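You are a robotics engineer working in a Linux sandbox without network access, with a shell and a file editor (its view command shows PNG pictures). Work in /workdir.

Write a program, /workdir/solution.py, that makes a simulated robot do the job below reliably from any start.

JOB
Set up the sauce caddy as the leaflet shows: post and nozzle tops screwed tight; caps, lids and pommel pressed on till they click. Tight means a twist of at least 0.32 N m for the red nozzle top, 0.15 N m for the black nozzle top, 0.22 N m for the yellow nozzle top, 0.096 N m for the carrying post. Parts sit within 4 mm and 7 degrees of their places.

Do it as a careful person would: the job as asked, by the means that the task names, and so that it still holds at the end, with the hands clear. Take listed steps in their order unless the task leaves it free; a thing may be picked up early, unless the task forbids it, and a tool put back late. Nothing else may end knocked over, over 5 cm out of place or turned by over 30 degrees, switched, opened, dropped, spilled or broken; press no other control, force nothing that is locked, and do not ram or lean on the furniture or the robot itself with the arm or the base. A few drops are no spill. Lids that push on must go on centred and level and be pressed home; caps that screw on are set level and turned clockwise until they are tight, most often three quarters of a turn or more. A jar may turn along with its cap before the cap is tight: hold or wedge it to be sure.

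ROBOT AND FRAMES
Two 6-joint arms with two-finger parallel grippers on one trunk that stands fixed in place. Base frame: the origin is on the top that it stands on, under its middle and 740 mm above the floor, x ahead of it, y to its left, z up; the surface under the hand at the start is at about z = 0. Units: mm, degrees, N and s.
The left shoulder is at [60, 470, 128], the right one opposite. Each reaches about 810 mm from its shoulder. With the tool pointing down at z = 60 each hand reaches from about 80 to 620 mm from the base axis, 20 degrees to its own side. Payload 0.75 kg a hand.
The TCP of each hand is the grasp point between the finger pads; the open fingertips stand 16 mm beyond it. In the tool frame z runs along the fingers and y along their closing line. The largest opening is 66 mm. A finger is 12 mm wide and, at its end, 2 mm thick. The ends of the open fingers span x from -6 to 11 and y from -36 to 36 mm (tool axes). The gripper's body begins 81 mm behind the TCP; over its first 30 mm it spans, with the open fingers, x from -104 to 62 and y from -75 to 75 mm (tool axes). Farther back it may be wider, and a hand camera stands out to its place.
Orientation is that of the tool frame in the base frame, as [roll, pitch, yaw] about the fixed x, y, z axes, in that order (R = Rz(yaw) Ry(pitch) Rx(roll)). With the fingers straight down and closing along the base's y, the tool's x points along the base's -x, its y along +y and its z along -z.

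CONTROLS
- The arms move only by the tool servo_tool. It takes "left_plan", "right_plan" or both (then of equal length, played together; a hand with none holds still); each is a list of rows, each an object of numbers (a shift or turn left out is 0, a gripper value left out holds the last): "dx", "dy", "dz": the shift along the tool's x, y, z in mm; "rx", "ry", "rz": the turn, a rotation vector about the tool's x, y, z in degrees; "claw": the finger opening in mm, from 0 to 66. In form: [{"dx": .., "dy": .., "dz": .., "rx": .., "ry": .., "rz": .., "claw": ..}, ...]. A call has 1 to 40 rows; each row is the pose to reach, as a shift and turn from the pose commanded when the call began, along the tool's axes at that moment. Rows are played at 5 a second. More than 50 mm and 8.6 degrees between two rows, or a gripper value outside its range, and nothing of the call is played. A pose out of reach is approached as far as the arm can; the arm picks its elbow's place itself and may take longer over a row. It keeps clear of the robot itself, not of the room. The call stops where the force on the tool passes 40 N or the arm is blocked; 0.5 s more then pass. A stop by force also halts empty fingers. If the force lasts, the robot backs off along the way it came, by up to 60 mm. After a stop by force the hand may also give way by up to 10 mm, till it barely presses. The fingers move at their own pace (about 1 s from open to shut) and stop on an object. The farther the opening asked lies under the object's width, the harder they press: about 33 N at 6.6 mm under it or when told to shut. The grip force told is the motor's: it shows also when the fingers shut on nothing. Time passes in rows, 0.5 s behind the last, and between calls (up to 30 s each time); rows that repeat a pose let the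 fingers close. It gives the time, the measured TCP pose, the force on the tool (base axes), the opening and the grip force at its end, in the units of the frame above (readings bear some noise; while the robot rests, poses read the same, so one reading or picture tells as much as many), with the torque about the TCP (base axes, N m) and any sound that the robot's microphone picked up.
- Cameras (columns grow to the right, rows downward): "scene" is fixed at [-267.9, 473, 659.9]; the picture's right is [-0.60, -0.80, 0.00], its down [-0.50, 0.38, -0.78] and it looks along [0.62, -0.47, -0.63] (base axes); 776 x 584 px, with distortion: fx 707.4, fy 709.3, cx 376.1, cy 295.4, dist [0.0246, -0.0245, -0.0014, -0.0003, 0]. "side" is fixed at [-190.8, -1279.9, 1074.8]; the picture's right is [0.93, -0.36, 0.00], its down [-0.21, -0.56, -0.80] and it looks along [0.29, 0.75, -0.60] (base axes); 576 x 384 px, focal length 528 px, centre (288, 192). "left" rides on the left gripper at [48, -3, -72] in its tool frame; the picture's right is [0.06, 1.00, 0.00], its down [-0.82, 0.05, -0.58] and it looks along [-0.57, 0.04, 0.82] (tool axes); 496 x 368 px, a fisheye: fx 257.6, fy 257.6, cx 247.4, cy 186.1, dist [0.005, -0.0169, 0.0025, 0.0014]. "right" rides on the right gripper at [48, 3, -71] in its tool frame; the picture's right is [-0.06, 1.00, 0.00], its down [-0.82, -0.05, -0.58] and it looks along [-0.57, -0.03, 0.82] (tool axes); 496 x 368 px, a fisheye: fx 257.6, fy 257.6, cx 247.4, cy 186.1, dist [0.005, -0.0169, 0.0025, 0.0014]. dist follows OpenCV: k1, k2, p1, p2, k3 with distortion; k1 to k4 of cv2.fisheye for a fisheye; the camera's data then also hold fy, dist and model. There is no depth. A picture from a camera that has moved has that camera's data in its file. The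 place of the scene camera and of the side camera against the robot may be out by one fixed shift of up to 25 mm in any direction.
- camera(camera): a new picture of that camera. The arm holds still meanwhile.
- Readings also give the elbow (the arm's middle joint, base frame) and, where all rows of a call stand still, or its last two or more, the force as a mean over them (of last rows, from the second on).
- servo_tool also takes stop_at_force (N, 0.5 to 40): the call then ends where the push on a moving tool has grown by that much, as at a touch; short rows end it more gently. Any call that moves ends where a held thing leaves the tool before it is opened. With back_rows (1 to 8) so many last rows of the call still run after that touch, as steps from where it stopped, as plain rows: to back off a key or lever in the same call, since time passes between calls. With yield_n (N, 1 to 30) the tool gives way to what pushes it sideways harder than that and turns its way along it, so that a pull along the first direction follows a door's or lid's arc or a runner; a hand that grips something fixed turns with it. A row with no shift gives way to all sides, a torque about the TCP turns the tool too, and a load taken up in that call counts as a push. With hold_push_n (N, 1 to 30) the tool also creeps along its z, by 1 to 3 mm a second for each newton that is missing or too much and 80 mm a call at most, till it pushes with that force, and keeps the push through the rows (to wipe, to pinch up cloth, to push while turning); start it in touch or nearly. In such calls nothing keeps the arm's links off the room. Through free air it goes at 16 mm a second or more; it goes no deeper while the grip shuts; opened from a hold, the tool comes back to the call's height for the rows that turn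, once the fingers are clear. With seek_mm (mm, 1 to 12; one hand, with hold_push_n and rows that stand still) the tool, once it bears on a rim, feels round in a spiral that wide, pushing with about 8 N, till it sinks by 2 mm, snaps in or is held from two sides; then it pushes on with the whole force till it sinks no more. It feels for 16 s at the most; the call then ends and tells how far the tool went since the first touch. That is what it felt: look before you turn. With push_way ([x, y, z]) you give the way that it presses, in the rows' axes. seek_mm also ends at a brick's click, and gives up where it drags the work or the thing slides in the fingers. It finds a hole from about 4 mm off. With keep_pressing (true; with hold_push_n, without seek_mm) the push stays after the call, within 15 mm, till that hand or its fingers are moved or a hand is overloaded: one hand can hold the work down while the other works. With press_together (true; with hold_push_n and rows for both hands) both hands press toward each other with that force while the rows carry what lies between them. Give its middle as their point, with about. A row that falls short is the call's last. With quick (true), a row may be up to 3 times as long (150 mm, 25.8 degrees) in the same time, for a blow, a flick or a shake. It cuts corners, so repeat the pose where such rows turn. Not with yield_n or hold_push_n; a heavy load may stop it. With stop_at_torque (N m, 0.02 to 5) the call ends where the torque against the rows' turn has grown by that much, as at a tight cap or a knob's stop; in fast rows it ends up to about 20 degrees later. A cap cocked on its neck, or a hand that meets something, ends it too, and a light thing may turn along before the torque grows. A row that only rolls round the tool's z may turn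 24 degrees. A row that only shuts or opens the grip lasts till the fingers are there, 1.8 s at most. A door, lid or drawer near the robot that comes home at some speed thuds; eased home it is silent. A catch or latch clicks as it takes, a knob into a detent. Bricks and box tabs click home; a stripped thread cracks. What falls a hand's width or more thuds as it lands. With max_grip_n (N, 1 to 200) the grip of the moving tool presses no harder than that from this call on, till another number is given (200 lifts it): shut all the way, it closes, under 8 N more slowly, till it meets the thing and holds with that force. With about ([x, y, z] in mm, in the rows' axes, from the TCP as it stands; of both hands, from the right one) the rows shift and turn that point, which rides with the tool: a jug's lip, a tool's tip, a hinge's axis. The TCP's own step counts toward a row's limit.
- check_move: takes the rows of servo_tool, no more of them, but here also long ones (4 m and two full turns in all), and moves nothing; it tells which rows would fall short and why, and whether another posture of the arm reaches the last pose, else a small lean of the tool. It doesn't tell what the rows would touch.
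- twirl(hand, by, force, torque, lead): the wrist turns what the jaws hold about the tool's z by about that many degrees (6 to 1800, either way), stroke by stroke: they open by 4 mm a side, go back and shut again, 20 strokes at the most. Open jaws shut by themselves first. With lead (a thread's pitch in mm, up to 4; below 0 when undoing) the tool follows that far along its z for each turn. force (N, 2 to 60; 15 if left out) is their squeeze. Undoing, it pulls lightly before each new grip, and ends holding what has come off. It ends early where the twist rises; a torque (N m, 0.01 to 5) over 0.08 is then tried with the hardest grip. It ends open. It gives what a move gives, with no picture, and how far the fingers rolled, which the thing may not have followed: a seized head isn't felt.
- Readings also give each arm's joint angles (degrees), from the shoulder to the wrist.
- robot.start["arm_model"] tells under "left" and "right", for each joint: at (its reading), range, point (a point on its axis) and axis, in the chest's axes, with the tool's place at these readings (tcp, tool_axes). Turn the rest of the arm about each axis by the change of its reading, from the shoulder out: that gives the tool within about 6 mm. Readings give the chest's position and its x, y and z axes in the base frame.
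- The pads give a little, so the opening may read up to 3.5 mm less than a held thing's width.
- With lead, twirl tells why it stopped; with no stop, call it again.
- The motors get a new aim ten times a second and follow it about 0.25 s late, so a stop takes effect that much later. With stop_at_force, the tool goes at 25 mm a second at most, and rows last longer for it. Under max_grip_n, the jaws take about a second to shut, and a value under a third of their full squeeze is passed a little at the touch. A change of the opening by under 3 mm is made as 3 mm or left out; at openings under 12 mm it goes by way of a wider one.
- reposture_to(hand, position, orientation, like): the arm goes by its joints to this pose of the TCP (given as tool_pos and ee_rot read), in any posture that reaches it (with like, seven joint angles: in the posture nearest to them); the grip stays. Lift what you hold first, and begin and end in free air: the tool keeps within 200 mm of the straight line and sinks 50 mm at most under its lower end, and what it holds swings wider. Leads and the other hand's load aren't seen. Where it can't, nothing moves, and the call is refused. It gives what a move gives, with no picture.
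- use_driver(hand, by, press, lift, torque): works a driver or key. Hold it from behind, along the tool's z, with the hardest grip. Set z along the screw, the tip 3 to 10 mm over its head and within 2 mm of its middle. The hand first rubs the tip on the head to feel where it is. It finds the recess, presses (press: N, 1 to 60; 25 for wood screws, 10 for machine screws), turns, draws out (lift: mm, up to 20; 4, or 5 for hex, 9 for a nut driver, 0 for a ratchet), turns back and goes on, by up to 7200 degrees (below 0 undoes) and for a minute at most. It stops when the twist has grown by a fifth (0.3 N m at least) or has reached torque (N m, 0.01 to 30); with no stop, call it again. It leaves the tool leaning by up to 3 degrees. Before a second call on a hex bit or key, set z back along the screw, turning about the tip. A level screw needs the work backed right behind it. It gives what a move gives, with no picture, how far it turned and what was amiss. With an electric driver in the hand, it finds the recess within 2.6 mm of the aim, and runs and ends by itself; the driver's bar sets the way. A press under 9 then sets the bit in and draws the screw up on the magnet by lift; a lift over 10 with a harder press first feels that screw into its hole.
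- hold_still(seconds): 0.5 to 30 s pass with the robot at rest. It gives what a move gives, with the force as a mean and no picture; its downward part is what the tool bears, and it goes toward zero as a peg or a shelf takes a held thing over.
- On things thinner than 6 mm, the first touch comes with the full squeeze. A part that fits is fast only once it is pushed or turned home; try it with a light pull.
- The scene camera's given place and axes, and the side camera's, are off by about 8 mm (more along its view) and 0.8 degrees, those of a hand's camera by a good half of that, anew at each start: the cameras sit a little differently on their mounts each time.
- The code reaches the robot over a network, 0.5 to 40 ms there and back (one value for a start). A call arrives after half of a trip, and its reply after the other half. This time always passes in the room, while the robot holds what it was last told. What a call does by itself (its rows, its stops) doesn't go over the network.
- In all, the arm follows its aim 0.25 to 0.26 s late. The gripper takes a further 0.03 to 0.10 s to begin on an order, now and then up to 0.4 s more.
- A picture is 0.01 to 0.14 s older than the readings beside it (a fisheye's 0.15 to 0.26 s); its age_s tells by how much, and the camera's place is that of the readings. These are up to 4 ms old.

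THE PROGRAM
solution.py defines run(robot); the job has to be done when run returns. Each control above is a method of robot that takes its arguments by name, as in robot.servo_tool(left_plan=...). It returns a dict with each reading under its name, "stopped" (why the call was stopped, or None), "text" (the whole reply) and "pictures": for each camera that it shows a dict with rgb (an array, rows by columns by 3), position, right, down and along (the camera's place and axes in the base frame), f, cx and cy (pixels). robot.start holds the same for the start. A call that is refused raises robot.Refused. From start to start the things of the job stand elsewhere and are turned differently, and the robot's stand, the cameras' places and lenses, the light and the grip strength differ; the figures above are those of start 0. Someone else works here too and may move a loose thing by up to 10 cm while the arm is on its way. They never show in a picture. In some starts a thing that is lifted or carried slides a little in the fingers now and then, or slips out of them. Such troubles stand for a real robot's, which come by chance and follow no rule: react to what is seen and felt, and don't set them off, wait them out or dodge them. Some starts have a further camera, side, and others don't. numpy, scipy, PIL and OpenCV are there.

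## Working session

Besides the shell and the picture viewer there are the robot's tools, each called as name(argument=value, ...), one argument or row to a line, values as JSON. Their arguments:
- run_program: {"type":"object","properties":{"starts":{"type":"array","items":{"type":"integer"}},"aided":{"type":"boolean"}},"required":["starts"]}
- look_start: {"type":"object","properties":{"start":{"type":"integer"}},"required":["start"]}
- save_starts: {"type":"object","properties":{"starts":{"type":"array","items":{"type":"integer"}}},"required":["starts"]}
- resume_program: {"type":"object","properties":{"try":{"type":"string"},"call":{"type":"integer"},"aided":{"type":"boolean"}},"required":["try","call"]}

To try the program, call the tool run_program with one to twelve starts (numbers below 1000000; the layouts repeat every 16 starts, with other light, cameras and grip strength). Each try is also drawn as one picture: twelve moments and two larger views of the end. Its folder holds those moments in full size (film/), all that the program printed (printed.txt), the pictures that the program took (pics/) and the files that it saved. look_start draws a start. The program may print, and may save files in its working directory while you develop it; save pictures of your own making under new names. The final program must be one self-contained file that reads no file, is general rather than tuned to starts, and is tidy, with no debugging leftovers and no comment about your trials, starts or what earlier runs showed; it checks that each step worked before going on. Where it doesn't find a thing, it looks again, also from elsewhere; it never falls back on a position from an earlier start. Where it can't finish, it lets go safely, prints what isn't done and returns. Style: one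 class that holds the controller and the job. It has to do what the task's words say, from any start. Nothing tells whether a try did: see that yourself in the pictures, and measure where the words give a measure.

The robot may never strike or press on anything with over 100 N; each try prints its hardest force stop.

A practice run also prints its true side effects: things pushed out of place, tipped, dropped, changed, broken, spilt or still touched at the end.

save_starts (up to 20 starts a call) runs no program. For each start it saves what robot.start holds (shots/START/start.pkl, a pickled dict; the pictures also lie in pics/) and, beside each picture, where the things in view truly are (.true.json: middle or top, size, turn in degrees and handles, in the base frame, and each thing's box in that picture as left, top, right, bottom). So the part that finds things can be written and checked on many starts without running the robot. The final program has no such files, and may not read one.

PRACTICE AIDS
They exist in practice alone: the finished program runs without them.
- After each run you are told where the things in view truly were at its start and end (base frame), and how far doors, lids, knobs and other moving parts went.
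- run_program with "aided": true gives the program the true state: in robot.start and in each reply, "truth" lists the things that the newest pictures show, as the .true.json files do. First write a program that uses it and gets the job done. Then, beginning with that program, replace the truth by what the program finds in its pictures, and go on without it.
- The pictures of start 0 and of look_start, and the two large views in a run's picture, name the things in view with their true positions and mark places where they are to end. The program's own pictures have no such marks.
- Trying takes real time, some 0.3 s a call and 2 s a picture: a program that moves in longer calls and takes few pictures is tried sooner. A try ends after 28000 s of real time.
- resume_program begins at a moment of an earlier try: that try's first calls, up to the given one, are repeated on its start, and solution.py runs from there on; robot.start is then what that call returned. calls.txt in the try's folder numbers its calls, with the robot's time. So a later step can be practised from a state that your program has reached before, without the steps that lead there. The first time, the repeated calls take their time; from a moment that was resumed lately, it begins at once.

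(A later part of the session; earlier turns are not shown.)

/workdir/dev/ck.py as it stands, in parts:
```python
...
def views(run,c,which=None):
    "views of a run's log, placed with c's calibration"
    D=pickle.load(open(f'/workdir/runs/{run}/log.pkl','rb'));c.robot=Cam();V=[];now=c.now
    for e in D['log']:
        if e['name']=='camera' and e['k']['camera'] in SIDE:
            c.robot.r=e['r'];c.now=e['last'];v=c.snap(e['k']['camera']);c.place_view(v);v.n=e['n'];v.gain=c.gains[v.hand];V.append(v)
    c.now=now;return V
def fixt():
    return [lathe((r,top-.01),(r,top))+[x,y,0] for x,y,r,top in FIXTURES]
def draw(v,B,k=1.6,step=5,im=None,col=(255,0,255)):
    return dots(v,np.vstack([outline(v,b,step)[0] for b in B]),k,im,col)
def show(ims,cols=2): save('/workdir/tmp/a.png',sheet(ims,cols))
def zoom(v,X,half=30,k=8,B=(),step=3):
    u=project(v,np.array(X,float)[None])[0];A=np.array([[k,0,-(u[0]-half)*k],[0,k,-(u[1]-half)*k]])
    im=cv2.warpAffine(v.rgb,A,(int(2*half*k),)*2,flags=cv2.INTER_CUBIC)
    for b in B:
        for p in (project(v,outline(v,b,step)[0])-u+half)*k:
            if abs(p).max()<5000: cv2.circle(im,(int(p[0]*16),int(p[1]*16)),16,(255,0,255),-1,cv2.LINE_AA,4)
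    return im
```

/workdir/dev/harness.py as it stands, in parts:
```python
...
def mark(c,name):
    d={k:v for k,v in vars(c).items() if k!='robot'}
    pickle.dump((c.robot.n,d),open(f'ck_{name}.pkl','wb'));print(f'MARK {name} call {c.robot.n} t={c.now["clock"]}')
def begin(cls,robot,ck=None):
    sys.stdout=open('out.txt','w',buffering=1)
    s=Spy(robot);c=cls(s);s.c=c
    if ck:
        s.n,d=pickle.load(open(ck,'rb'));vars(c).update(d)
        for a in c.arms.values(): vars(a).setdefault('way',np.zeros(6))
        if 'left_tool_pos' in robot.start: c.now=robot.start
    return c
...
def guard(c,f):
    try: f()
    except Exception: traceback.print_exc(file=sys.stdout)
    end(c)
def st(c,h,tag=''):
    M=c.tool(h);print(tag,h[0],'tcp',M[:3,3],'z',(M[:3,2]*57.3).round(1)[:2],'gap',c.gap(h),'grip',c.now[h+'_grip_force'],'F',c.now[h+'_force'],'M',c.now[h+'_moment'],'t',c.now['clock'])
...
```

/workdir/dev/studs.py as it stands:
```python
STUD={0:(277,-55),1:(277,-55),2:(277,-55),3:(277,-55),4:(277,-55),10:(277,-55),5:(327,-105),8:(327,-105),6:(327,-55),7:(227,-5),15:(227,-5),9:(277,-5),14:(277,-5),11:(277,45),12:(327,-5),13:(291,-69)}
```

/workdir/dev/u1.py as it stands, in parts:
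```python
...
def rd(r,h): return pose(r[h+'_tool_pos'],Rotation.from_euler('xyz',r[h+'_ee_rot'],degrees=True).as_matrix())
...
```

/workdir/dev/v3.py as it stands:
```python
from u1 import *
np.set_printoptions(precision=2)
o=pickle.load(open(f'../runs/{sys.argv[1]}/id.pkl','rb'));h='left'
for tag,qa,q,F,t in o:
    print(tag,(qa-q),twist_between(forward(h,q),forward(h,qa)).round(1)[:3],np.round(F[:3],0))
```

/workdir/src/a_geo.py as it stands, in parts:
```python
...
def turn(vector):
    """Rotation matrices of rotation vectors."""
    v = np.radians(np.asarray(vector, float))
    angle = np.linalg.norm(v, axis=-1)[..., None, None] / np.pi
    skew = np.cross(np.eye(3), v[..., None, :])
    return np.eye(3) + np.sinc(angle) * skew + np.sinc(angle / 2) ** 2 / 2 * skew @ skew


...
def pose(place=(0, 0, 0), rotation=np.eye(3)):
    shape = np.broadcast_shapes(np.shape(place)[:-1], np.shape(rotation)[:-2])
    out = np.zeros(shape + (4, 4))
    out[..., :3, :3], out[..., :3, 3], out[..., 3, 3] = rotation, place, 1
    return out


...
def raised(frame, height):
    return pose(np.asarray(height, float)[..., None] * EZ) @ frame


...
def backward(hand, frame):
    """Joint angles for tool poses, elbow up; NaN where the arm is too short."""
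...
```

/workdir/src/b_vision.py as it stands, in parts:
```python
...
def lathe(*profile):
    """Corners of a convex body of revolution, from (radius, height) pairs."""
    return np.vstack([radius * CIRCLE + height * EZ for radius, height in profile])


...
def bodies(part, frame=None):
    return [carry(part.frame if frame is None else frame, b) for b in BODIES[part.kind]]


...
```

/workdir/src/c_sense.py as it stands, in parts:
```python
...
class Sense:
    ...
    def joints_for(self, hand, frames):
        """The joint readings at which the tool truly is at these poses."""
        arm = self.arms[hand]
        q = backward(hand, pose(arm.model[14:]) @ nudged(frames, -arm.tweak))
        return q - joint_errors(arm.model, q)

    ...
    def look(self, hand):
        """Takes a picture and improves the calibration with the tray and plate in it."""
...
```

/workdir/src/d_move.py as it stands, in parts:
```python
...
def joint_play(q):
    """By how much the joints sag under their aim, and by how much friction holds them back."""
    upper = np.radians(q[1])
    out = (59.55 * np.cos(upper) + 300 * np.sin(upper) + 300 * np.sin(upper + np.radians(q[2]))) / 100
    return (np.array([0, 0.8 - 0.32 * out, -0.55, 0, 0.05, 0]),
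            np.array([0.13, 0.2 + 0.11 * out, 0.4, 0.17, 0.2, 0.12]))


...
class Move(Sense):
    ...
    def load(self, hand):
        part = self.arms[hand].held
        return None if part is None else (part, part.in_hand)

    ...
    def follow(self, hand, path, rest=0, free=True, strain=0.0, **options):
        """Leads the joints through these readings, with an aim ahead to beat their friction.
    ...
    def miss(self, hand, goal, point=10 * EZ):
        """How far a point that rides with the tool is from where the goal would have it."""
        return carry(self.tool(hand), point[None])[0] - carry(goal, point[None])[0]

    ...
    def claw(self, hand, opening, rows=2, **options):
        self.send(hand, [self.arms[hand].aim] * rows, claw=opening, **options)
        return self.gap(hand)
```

run_program(
  starts=[4],
)

```text
start 4: the program ran to its end; ended at 217 s after 88 calls; force stops 0; side effects: none; picture: runs/019_start4/film.png
truly, at the start (base frame, mm): red squeeze bottle middle [456.0, 384.0, 57.0], turned 64.0 degrees; black squeeze bottle middle [407.0, 295.0, 66.0], turned -90.0 degrees; yellow squeeze bottle middle [223.0, 368.0, 57.0], turned 129.0 degrees; green relish pot middle [385.0, -294.0, 31.0], turned 19.0 degrees; relish spoon middle [427.0, 60.0, 60.0], turned -90.0 degrees; orange relish pot middle [209.0, -277.0, 31.0], turned 119.0 degrees; relish spoon middle [427.0, 10.0, 60.0], turned -90.0 degrees; blue relish pot middle [298.0, -287.0, 31.0], turned 21.0 degrees; relish spoon middle [427.0, -40.0, 60.0], turned -90.0 degrees; red nozzle top middle [381.0, 209.0, 31.0], turned 64.0 degrees; red tip cap middle [193.0, 155.0, 16.0], turned 167.0 degrees; black nozzle top middle [207.0, 239.0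, 31.0], turned -56.0 degrees; black tip cap middle [419.0, 130.0, 16.0], turned 92.0 degrees; yellow nozzle top middle [317.0, 218.0, 31.0], turned -90.0 degrees; yellow tip cap middle [438.0, 176.0, 16.0], turned 1.0 degrees; green pot lid middle [227.0, -375.0, 15.0], turned -90.0 degrees
truly, at the end (base frame, mm): red squeeze bottle middle [456.0, 384.0, 57.0], turned 64.0 degrees; black squeeze bottle middle [407.0, 295.0, 66.0], turned -90.0 degrees; yellow squeeze bottle middle [223.0, 368.0, 57.0], turned 129.0 degrees; green relish pot middle [385.0, -294.0, 31.0], turned 19.0 degrees; relish spoon middle [427.0, 60.0, 60.0], turned -90.0 degrees; orange relish pot middle [209.0, -277.0, 31.0], turned 119.0 degrees; relish spoon middle [427.0, 10.0, 60.0], turned -90.0 degrees; blue relish pot middle [298.0, -287.0, 31.0], turned 21.0 degrees; relish spoon middle [427.0, -40.0, 60.0], turned -90.0 degrees; red nozzle top middle [381.0, 209.0, 31.0], turned 64.0 degrees; red tip cap middle [193.0, 155.0, 16.0], turned 167.0 degrees; black nozzle top middle [207.0, 239.0, 31.0], turned -56.0 degrees; black tip cap middle [419.0, 130.0, 16.0], turned 92.0 degrees; yellow nozzle top middle [317.0, 218.0, 31.0], turned -90.0 degrees; yellow tip cap middle [438.0, 176.0, 16.0], turned 1.0 degrees; green pot lid middle [227.0, -375.0, 15.0], turned -90.0 degrees
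```

```bash
cd /workdir/dev; head -3 ../runs/019_start4/out.txt; python v3.py 019_start4
```

```text
[ 8.6  8.6 -8.6  8.6  8.6  8.6]
MARK end call 88 t=216.6
- [ 0.16 -2.67  1.73 -0.26 -1.01  0.17] [-4.6  5.2 11.2] [ 10. -12.   6.]
- [-0.07 -0.33 -0.71  0.32 -0.14 -0.15] [ 0.7 -1.9  6.3] [-8. 10. -8.]
a [-0.   -0.42 -0.7   0.41  0.02 -0.09] [-0.4 -1.8  6.9] [-5.  7. -3.]
a [-0.03 -0.4  -0.63  0.51  0.   -0.21] [-0.6 -1.8  6.4] [ 2. -2.  2.]
a [-0.   -0.48 -0.61 -0.06  0.03 -0.2 ] [ 0.6 -0.5  7. ] [-6.  6. -4.]
a [ 0.1  -0.5  -0.58 -0.05  0.04 -0.2 ] [-0.1 -0.8  7. ] [1. 0. 1.]
a [ 0.15 -0.38 -0.71  0.03  0.15 -0.06] [-0.5 -1.4  6.7] [-5.  7. -4.]
a [ 0.09 -0.39 -0.68  0.13  0.2  -0.11] [-0.6 -1.1  6.6] [-2.  4.  0.]
a [ 0.06 -0.34 -0.76  0.23  0.29 -0.24] [-0.7 -1.2  6.6] [ 1. -0.  3.]
a [ 0.12 -0.3  -0.83  0.12  0.16 -0.09] [-0.3 -1.9  6.7] [-6.  8. -4.]
a [ 0.11 -0.51 -0.64  0.2   0.12 -0.2 ] [-0.9 -1.4  7.3] [-2.  4. -2.]
a [ 0.05 -0.42 -0.75  0.29  0.22 -0.16] [-0.7 -1.3  7.2] [-2.  3. -2.]
a [ 0.01 -0.35 -0.79  0.33  0.34 -0.3 ] [-0.7 -1.1  6.8] [-6.  8. -4.]
a [ 0.08 -0.57 -0.4   0.2  -0.14 -0.22] [-0.7 -1.3  6.5] [-5.  7. -5.]
a [ 0.16 -0.51 -0.45  0.23  0.02 -0.15] [-1.5 -1.5  6.3] [0. 1. 0.]
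a [-0.02 -0.45 -0.55  0.33  0.14 -0.23] [-0.7 -0.8  6.3] [-2.  2. -1.]
b [ 0.07 -0.37 -0.63  0.16  0.06  0.05] [-0.4 -1.4  6.2] [-2.  3. -1.]
b [ 0.09 -0.43 -0.69  0.17  0.21  0.06] [-0.8 -1.2  7. ] [-7.  9. -5.]
b [ 0.1  -0.45 -0.66  0.15  0.08  0.17] [-0.6 -1.4  6.9] [-7. 11. -7.]
b [ 0.07 -0.46 -0.59  0.24  0.1   0.14] [-0.8 -1.2  6.6] [-6.  9. -5.]
b [ 0.01 -0.53 -0.62  0.39  0.2   0.08] [-1.1 -1.   7.3] [-2.  3. -1.]
b [-0.01 -0.42 -0.77  0.48  0.32  0.06] [-1.1 -1.2  7.2] [-2.  2. -1.]
b [ 0.1  -0.67 -0.44  0.35 -0.07  0.16] [-1.4 -1.4  7.4] [-1.  2.  1.]
b [ 0.12 -0.69 -0.36  0.08 -0.06  0.16] [-1.  -0.6  7.2] [0. 2. 0.]
b [ 0.23 -0.56 -0.51  0.14  0.27  0.17] [-2.1 -0.9  6.9] [-2.  4. -2.]
b [ 0.26 -0.59 -0.49  0.06  0.25  0.19] [-2.1 -0.9  7.1] [-2.  3. -3.]
b [ 0.17 -0.63 -0.52  0.18  0.18  0.1 ] [-1.7 -0.9  7.6] [-3.  6. -4.]
b [ 0.16 -0.61 -0.45  0.25  0.03  0.09] [-1.6 -1.3  7.1] [-7. 11. -6.]
b [ 0.09 -0.52 -0.56  0.36  0.27  0.03] [-1.8 -0.9  6.9] [-4.  7. -3.]
b [ 0.21 -0.49 -0.69  0.26  0.21  0.13] [-1.8 -1.8  7.4] [-2.  3.  0.]
c [ 0.22 -0.51 -0.72  0.4   0.26  0.14] [-2.3 -2.   7.7] [-6. 10. -5.]
c [ 0.18 -0.58 -0.58  0.41  0.2   0.1 ] [-2.4 -1.6  7.4] [-8. 13. -7.]
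c [-0.02 -0.65 -0.46  0.5   0.22 -0.09] [-1.7 -0.4  7.3] [-2.  4. -1.]
c [ 0.13 -0.68 -0.46 -0.08  0.27  0.01] [-1.   0.3  7.7] [-3.  4. -1.]
c [ 0.21 -0.59 -0.55  0.01  0.36  0.1 ] [-1.8 -0.4  7.5] [-2.  3. -3.]
c [ 0.12 -0.49 -0.64  0.1   0.42  0.  ] [-1.3 -0.3  7.1] [-1.  3. -2.]
c [ 0.19 -0.45 -0.66  0.07  0.29  0.06] [-1.3 -1.1  6.9] [-4.  7. -4.]
c [ 0.27 -0.38 -0.74  0.16  0.39  0.14] [-2.1 -1.6  6.8] [-1.  2.  1.]
c [ 0.18 -0.41 -0.84  0.22  0.46  0.05] [-1.7 -1.3  7.5] [-3.  5. -4.]
c [ 0.19 -0.66 -0.45  0.17  0.07  0.06] [-1.8 -1.1  7.4] [-5.  8. -4.]
c [ 0.22 -0.64 -0.43  0.26  0.12  0.09] [-2.3 -1.2  7.2] [0. 1. 1.]
c [ 0.19 -0.5  -0.6   0.34  0.23  0.05] [-2.2 -1.5  7. ] [-5.  8. -5.]
c [ 0.09 -0.49 -0.6   0.43  0.31 -0.05] [-1.9 -1.   6.9] [-2.  3. -0.]
c [ 0.1  -0.49 -0.74  0.37  0.19 -0.05] [-1.4 -1.7  7.6] [-3.  5. -2.]
d [ 0.08 -0.44 -0.76  0.48  0.26 -0.06] [-1.7 -1.7  7.3] [-3.  5. -1.]
d [ 0.18 -0.33 -0.84  0.05  0.24  0.1 ] [-0.8 -1.8  7. ] [-7. 12. -6.]
d [ 0.28 -0.25 -0.92  0.16  0.34  0.2 ] [-1.7 -2.4  6.7] [-5.  8. -3.]
d [ 0.23 -0.44 -0.74  0.18  0.39  0.04] [-2.  -1.3  7.2] [-7. 14. -7.]
d [ 0.22 -0.32 -0.83  0.28  0.46  0.03] [-2.1 -1.7  6.8] [-4.  7. -3.]
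d [ 0.24 -0.34 -0.92  0.32  0.4  -0.06] [-2.1 -2.2  7.4] [-4.  8. -4.]
d [ 0.19 -0.23 -1.05  0.43  0.52 -0.11] [-2.  -2.3  7.2] [-3.  5. -1.]
d [ 0.04 -0.5  -0.7   0.49  0.04 -0.15] [-1.1 -2.   7.5] [-8. 13. -7.]
d [ 0.13 -0.43 -0.75  0.59  0.13  0.04] [-2.  -2.5  7.2] [-7. 12. -7.]
d [ 0.23 -0.41 -0.81  0.08  0.13  0.08] [-1.1 -2.1  7.4] [-3.  5. -2.]
d [ 0.22 -0.23 -1.03  0.13  0.36  0.07] [-1.1 -2.3  7.2] [-4.  7. -3.]
d [ 0.26 -0.29 -1.09  0.28  0.49  0.12] [-2.  -2.5  7.9] [-7. 12. -7.]
d [ 0.13 -0.4  -0.84  0.28  0.04  0.08] [-0.8 -2.5  7.4] [-8. 12. -6.]
d [ 0.18 -0.37 -0.81  0.38  0.09  0.03] [-1.6 -2.7  7.1] [-5. 10. -4.]
e [ 0.02 -0.31 -0.84  0.47  0.14 -0.13] [-0.7 -2.2  6.7] [-4.  7. -2.]
e [ 0.04 -0.25 -0.93  0.55  0.25 -0.12] [-1.1 -2.4  6.7] [-7. 11. -5.]
e [ 0.1  -0.18 -1.02  0.05  0.36 -0.  ] [-0.1 -1.8  6.7] [-4.  8. -3.]
e [ 0.18 -0.11 -1.1   0.14  0.46  0.08] [-0.9 -2.2  6.6] [-5.  7. -2.]
e [ 0.22 -0.12 -1.22  0.28  0.59  0.02] [-1.6 -2.5  7.3] [-5.  9. -4.]
e [ 0.3  -0.1  -1.26  0.28  0.65  0.09] [-2.1 -2.8  7.3] [-6. 11. -6.]
e [ 0.18 -0.31 -0.89  0.34  0.21 -0.02] [-1.5 -2.5  7. ] [-8. 13. -7.]
e [ 0.24 -0.26 -1.02  0.42  0.38 -0.07] [-2.2 -2.8  7.3] [-6. 12. -5.]
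e [ 0.16 -0.26 -1.08  0.06  0.49  0.11] [-0.7 -1.7  7.6] [-6. 11. -5.]
e [ 0.22 -0.29 -1.03  0.11  0.42  0.17] [-1.3 -2.   7.6] [-8. 12. -7.]
e [ 0.25 -0.13 -1.21  0.15  0.61  0.29] [-1.5 -2.3  7.3] [-5.  9. -5.]
e [ 0.33 -0.39 -0.99  0.21  0.38  0.27] [-2.4 -2.5  8.1] [-8. 14. -7.]
e [ 0.2  -0.32 -1.03  0.29  0.44  0.15] [-1.8 -2.1  7.8] [-6. 12. -7.]
e [ 0.21 -0.26 -1.08  0.38  0.52  0.15] [-2.  -2.3  7.6] [-4.  9. -5.]
f [ 0.25 -0.3  -0.93 -0.03  0.37  0.23] [-1.1 -1.7  7.2] [-3.  6. -2.]
f [ 0.32 -0.26 -0.98  0.14  0.55  0.21] [-2.3 -2.   7. ] [0. 0. 2.]
f [ 0.16 -0.33 -0.94  0.19  0.36  0.03] [-1.1 -1.8  7.4] [-7. 11. -5.]
f [ 0.12 -0.43 -0.8   0.27  0.22 -0.01] [-1.2 -1.7  7.5] [-1.  4. -1.]
f [ 0.17 -0.37 -0.82  0.44  0.36  0.04] [-2.2 -1.9  7.2] [-1.  4. -0.]
f [ 0.19 -0.25 -0.93  0.16  0.5   0.1 ] [-1.5 -1.5  6.7] [-4.  9. -3.]
f [ 0.23 -0.3  -1.03  0.2   0.42  0.04] [-1.7 -2.2  7.6] [-2.  4. -1.]
f [ 0.21 -0.32 -0.94  0.37  0.3   0.02] [-2.  -2.4  7.3] [-4.  6. -2.]
f [ 0.15 -0.38 -0.87  0.49  0.35 -0.05] [-2.1 -2.   7.5] [-8. 14. -7.]
f [ 0.16 -0.38 -0.79  0.21  0.42  0.11] [-1.7 -1.2  7. ] [-6. 11. -4.]
f [ 0.17 -0.25 -0.98  0.29  0.4   0.01] [-1.5 -2.   7. ] [-6. 12. -6.]
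f [ 0.07 -0.28 -0.89  0.41  0.39  0.01] [-1.3 -1.7  6.8] [-0.  0. -0.]
f [ 0.12 -0.38 -0.71  0.53  0.13  0.05] [-2.  -2.2  6.7] [-2.  4.  0.]
f [ 0.25 -0.37 -0.84  0.21  0.27  0.13] [-1.9 -2.   7.2] [-5. 11. -6.]
```

```bash
cd /workdir
cd dev; cat > fr.py <<'E'
from u1 import *
np.set_printoptions(precision=2)
def moves(run):
    D=pickle.load(open(f'../runs/{run}/log.pkl','rb'));out=[]
    for h in SIDE:
        aim=rd(D['start'],h);q0=backward(h,aim)
        for e in D['log']:
            if e['name']=='camera': continue
            q=backward(h,rd(e['r'],h))
            if e['name']=='reposture_to' and e['k']['hand']==h: aim=pose(e['k']['position'],Rotation.from_euler('xyz',e['k']['orientation'],degrees=True).as_matrix())
            if e['name']=='servo_tool' and h+'_plan' in e['k']:
                P=e['k'][h+'_plan'];r=P[-1];aim=aim@pose([r['dx'],r['dy'],r['dz']],turn([r['rx'],r['ry'],r['rz']]))
                if len(P)<=3: out.append((q,q-q0,backward(h,aim)-q,h=='left'))
            q0=q
    return out
if __name__=='__main__':
  for run in sys.argv[1:]:
    q,dq,lead,L=(np.array(x) for x in zip(*moves(run)))
    u=np.radians(q[:,1]);out=(59.55*np.cos(u)+300*np.sin(u)+300*np.sin(u+np.radians(q[:,2])))/100
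    print(run,len(q),out.min(),out.max())
    for j in range(6):
      for l in (1,0):
        m=(abs(dq[:,j])>.12)&(L==l);w=np.sign(dq[m,j]);o=out[m]-4.5
        A=np.c_[np.ones(m.sum()),o,w,w*o];x=np.linalg.lstsq(A,lead[m,j],rcond=None)[0]
        print(' j',j+1,m.sum(),x,round((A@x-lead[m,j]).std(),2),end=' |')
      print()
E
python fr.py 013_start4 013_start12
```

```text
013_start4 91 4.044007740486586 5.72139806595952
 j 1 9 [-0.    0.18  0.17  0.01] 0.08 | j 1 14 [ 0.04  0.35  0.12 -0.02] 0.07 |
 j 2 20 [-1.18 -0.26  0.76  0.09] 0.22 | j 2 17 [-1.03 -0.23  0.72  0.34] 0.09 |
 j 3 28 [-0.13 -0.07  0.25  0.07] 0.52 | j 3 28 [-0.32  0.21  0.45  0.03] 0.24 |
 j 4 20 [ 0.02 -0.02  0.13 -0.03] 0.08 | j 4 34 [0.1  0.03 0.14 0.16] 0.11 |
 j 5 32 [-0.05 -0.06  0.2  -0.1 ] 0.36 | j 5 40 [-0.07 -0.08  0.17  0.07] 0.18 |
 j 6 13 [ 0.13 -0.09  0.21 -0.14] 0.12 | j 6 25 [-0.3  -0.74  0.15  0.1 ] 0.13 |
013_start12 92 4.2923803649082295 5.502764465889904
 j 1 7 [ 0.   -0.02  0.12  0.06] 0.04 | j 1 14 [ 0.04 -0.04  0.08  0.04] 0.08 |
 j 2 24 [-1.02 -0.2   0.69  0.26] 0.15 | j 2 11 [-1.25  0.33  0.53  0.82] 0.13 |
 j 3 33 [-0.38 -0.26  0.3  -0.08] 0.39 | j 3 42 [-0.51  0.05  0.45 -0.34] 0.34 |
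 j 4 28 [0.04 0.09 0.1  0.01] 0.14 | j 4 29 [-0.1  -0.    0.06  0.07] 0.1 |
 j 5 33 [-0.03 -0.04  0.1   0.05] 0.29 | j 5 41 [ 0.04  0.04  0.24 -0.24] 0.24 |
 j 6 33 [0.06 0.01 0.04 0.02] 0.14 | j 6 32 [-0.16  0.37  0.13 -0.13] 0.16 |
```

```bash
cd /workdir; sed -i 's/np.array(\[0, 0.8 - 0.32 \* out, -0.55, 0, 0.05, 0\])/np.array([0, 0.05 - 0.23 * out, -0.45, 0, 0, 0])/; s/\[0.13, 0.2 + 0.11 \* out, 0.4, 0.17, 0.2, 0.12\]/[0.12, 0.1 + 0.13 * out, 0.36, 0.14, 0.18, 0.12]/' src/d_move.py; cat > solution.py <<'E'
import sys; sys.path[:0]=['/workdir/src','/workdir/dev']
from e_job import *
from harness import *
def run(robot):
    c=begin(Job,robot,'/workdir/runs/018_start4/ck_end.pkl')
    def f():
        h=c.h;T1=c.T1;p=c.parts['post'];foot=p.in_hand[:3,3];c.arms[h].drift*=0
        G=pose([-1.5,0,0])@T1
        for z in (11,8,5,2,-1,-3):
            c.follow(h,[c.joints_for(h,raised(G,z))],free=False);print(z,c.miss(h,T1,foot),end='');st(c,h)
        c.look('left');c.look(h);mark(c,'down')
        c.claw(h,26);st(c,h);c.look('left');c.look(h);mark(c,'open')
    guard(c,f)
E
```

```text
(no output)
```

resume_program(
  try="018_start4",
  call=101,
)

```text
start 4: the program ran to its end; ended at 118 s after 11 calls; force stops 0; side effects: none; picture: runs/020_start4/film.png
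truly, at the start (base frame, mm): red squeeze bottle middle [456.0, 384.0, 57.0], turned 64.0 degrees; black squeeze bottle middle [407.0, 295.0, 66.0], turned -90.0 degrees; yellow squeeze bottle middle [223.0, 368.0, 57.0], turned 129.0 degrees; green relish pot middle [385.0, -294.0, 31.0], turned 19.0 degrees; relish spoon middle [427.0, 60.0, 60.0], turned -90.0 degrees; orange relish pot middle [209.0, -277.0, 31.0], turned 119.0 degrees; relish spoon middle [427.0, 10.0, 60.0], turned -90.0 degrees; blue relish pot middle [298.0, -287.0, 31.0], turned 21.0 degrees; relish spoon middle [427.0, -40.0, 60.0], turned -90.0 degrees; red nozzle top middle [381.0, 209.0, 31.0], turned 64.0 degrees; red tip cap middle [193.0, 155.0, 16.0], turned 167.0 degrees; black nozzle top middle [207.0, 239.0, 31.0], turned -56.0 degrees; black tip cap middle [419.0, 130.0, 16.0], turned 92.0 degrees; yellow nozzle top middle [317.0, 218.0, 31.0], turned -90.0 degrees; yellow tip cap middle [438.0, 176.0, 16.0], turned 1.0 degrees; green pot lid middle [227.0, -375.0, 15.0], turned -90.0 degrees
truly, at the end (base frame, mm): red squeeze bottle middle [456.0, 384.0, 57.0], turned 64.0 degrees; black squeeze bottle middle [407.0, 295.0, 66.0], turned -90.0 degrees; yellow squeeze bottle middle [223.0, 368.0, 57.0], turned 129.0 degrees; green relish pot middle [385.0, -294.0, 31.0], turned 19.0 degrees; relish spoon middle [427.0, 60.0, 60.0], turned -90.0 degrees; orange relish pot middle [209.0, -277.0, 31.0], turned 119.0 degrees; relish spoon middle [427.0, 10.0, 60.0], turned -90.0 degrees; blue relish pot middle [298.0, -287.0, 31.0], turned 21.0 degrees; relish spoon middle [427.0, -40.0, 60.0], turned -90.0 degrees; red nozzle top middle [381.0, 209.0, 31.0], turned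 64.0 degrees; red tip cap middle [191.0, 156.0, 16.0], turned 150.0 degrees; black nozzle top middle [207.0, 239.0, 31.0], turned -56.0 degrees; black tip cap middle [418.0, 132.0, 16.0], turned 114.0 degrees; yellow nozzle top middle [317.0, 218.0, 31.0], turned -90.0 degrees; yellow tip cap middle [439.0, 178.0, 16.0], turned 68.0 degrees; green pot lid middle [227.0, -375.0, 15.0], turned -90.0 degrees
```

```bash
cd /workdir/runs; cat 020_start4/out.txt; cd ../dev; cat > v4.py <<'E'
from ck import *
c=load('020_start4','end');p=c.parts['post'];V=views('020_start4',c)
show([zoom(v,[0,0,30],36,6.6,[lathe((3,12),(3,26.5))],5) if v.hand=='left' else draw(v,bodies(p,pose([0,0,12.]))+fixt(),1.3) for v in V],2)
E
python v4.py
```

```text
11 [-2.8 -0.3  9. ] r tcp [ -1.   -0.4 139.5] z [ 0.  -0.1] gap 16.6 grip 33.4 F [8.9, 16.0, 2.1] M [-0.2, 0.18, 0.0] t 111.8
8 [-2.3  0.5  8. ] r tcp [ -0.8  -0.1 138.6] z [0.2 0.2] gap 16.6 grip 32.7 F [6.7, 13.4, 1.8] M [-0.29, 0.23, -0.07] t 112.5
5 [-0.9 -0.4  6.8] r tcp [  1.   -1.1 137.3] z [0.  0.3] gap 16.6 grip 32.9 F [2.2, 3.1, 12.6] M [-0.46, 0.28, 0.0] t 113.2
2 [-0.6  0.1  6.8] r tcp [  1.   -1.  137.3] z [0.1 0.5] gap 16.6 grip 33.4 F [2.1, 4.6, 16.7] M [-0.44, 0.43, 0.05] t 114.0
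-1 [-0.3  0.7  6.7] r tcp [  0.9  -1.1 137.2] z [0.4 0.8] gap 16.6 grip 33.1 F [3.6, 2.6, 18.2] M [-0.44, 0.43, 0.0] t 114.7
-3 [-0.1  1.   6.7] r tcp [  0.9  -1.1 137.2] z [0.5 1. ] gap 16.6 grip 32.9 F [2.3, 2.9, 20.6] M [-0.53, 0.45, -0.05] t 115.4
MARK down call 109 t=115.4
 r tcp [  0.9  -1.8 137.6] z [0.4 0.8] gap 26.6 grip 0.1 F [-3.8, -6.5, -1.8] M [0.32, -0.05, 0.01] t 117.5
MARK open call 112 t=117.5
MARK end call 112 t=117.5
```

View /workdir/tmp/a.png

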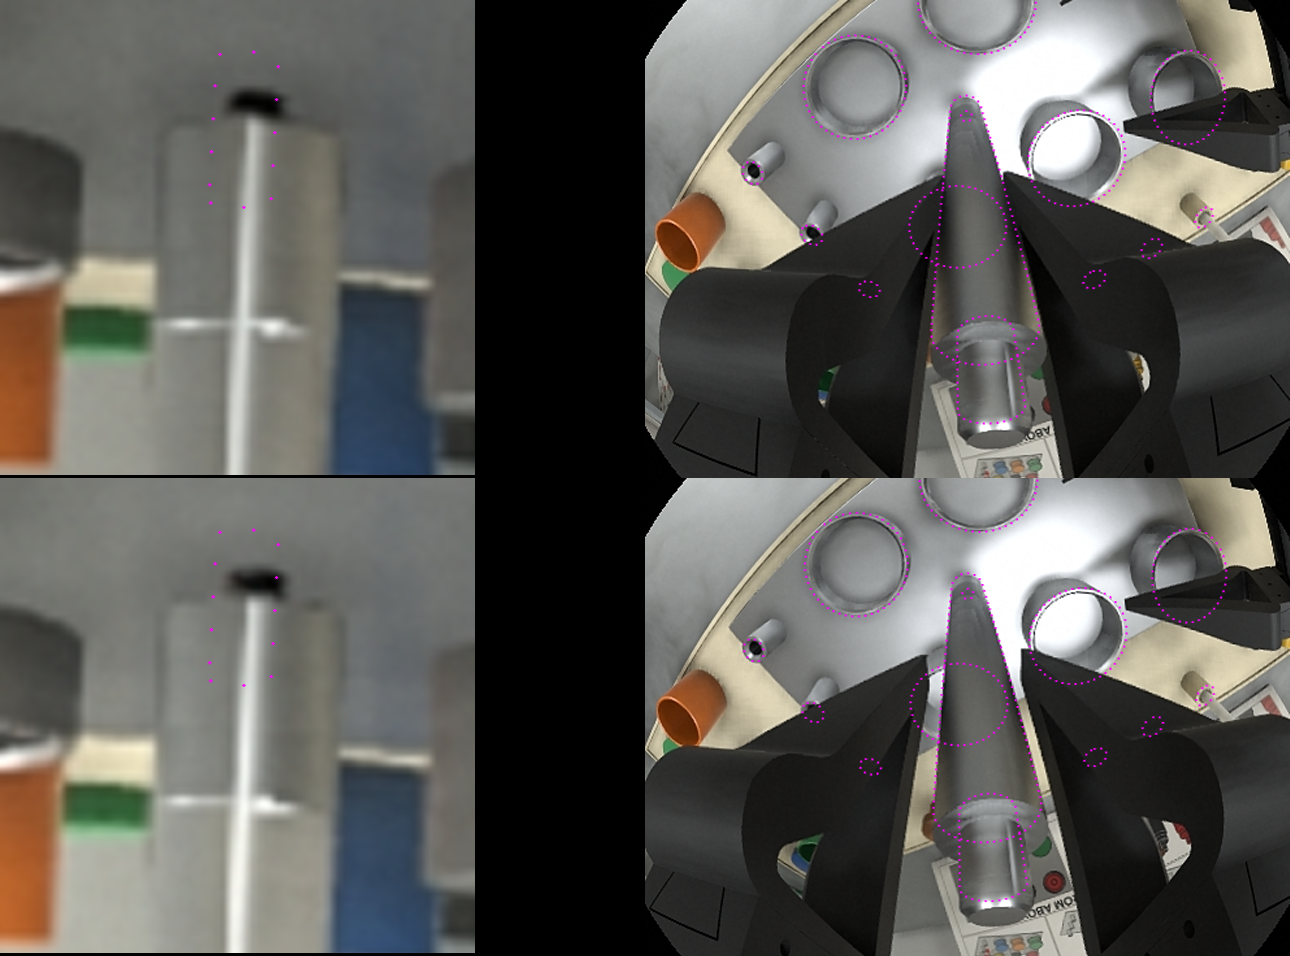

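```bash
cd /workdir; ls; wc -l src/*.py; cat solution.py; cat dev/harness.py
```

```text
dev
pics
runs
shots
solution.py
src
start0
tmp
  126 src/a_geo.py
  321 src/b_vision.py
  200 src/c_sense.py
  293 src/d_move.py
  101 src/e_job.py
 1041 total
import sys; sys.path[:0]=['/workdir/src','/workdir/dev']
from e_job import *
from harness import *
def run(robot):
    c=begin(Job,robot,'/workdir/runs/018_start4/ck_end.pkl')
    def f():
        h=c.h;T1=c.T1;p=c.parts['post'];foot=p.in_hand[:3,3];c.arms[h].drift*=0
        G=pose([-1.5,0,0])@T1
        for z in (11,8,5,2,-1,-3):
            c.follow(h,[c.joints_for(h,raised(G,z))],free=False);print(z,c.miss(h,T1,foot),end='');st(c,h)
        c.look('left');c.look(h);mark(c,'down')
        c.claw(h,26);st(c,h);c.look('left');c.look(h);mark(c,'open')
    guard(c,f)
import sys,pickle,time,os,traceback,copy
import numpy as np
np.set_printoptions(suppress=True,linewidth=170,precision=1)
class Spy:
    "robot wrapper that logs"
    def __init__(s,r,n=0): s.r=r;s.start=r.start;s.Refused=r.Refused;s.log=[];s.n=n;s.c=None
    def __getattr__(s,name):
        f=getattr(s.r,name)
        def g(**k):
            r=f(**k);s.n+=1
            s.log.append(dict(n=s.n,name=name,k=k,r=r,last=s.c.now if s.c is not None and name=='camera' else None))
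            t=[l for l in r['text'].split('\n') if not l.startswith(('left_','right_','chest','clock','stops so')) and 'joints allow' not in l] if name!='camera' else []
            if t: print(f'   [{s.n} {name}]',' | '.join(t)[:420])
            return r
        return g
def mark(c,name):
    d={k:v for k,v in vars(c).items() if k!='robot'}
    pickle.dump((c.robot.n,d),open(f'ck_{name}.pkl','wb'));print(f'MARK {name} call {c.robot.n} t={c.now["clock"]}')
def begin(cls,robot,ck=None):
    sys.stdout=open('out.txt','w',buffering=1)
    s=Spy(robot);c=cls(s);s.c=c
    if ck:
        s.n,d=pickle.load(open(ck,'rb'));vars(c).update(d)
        for a in c.arms.values(): vars(a).setdefault('way',np.zeros(6))
        if 'left_tool_pos' in robot.start: c.now=robot.start
    return c
def end(c): pickle.dump(dict(start=c.robot.start,log=c.robot.log),open('log.pkl','wb'));mark(c,'end')
def guard(c,f):
    try: f()
    except Exception: traceback.print_exc(file=sys.stdout)
    end(c)
def st(c,h,tag=''):
    M=c.tool(h);print(tag,h[0],'tcp',M[:3,3],'z',(M[:3,2]*57.3).round(1)[:2],'gap',c.gap(h),'grip',c.now[h+'_grip_force'],'F',c.now[h+'_force'],'M',c.now[h+'_moment'],'t',c.now['clock'])
def sideview(c,h,target,dist,yaws,leans,minclear=6):
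    "tool pose whose camera has target ~18 deg above its axis"
    import e_job as J
    best=None
    for l in leans:
        for y in yaws:
            R=J.facing(y,l);T=J.pose(np.array(target,float)-R@(c.arms[h].mount[:3,3]+dist*J.unit(np.array([-.25,0,1]))),R)
            q=c.joints_for(h,T)
            if J.joint_room(q)>0 and c.clearance(h,q[None],66)[0]>minclear: print('sideview',y,l);return T
```

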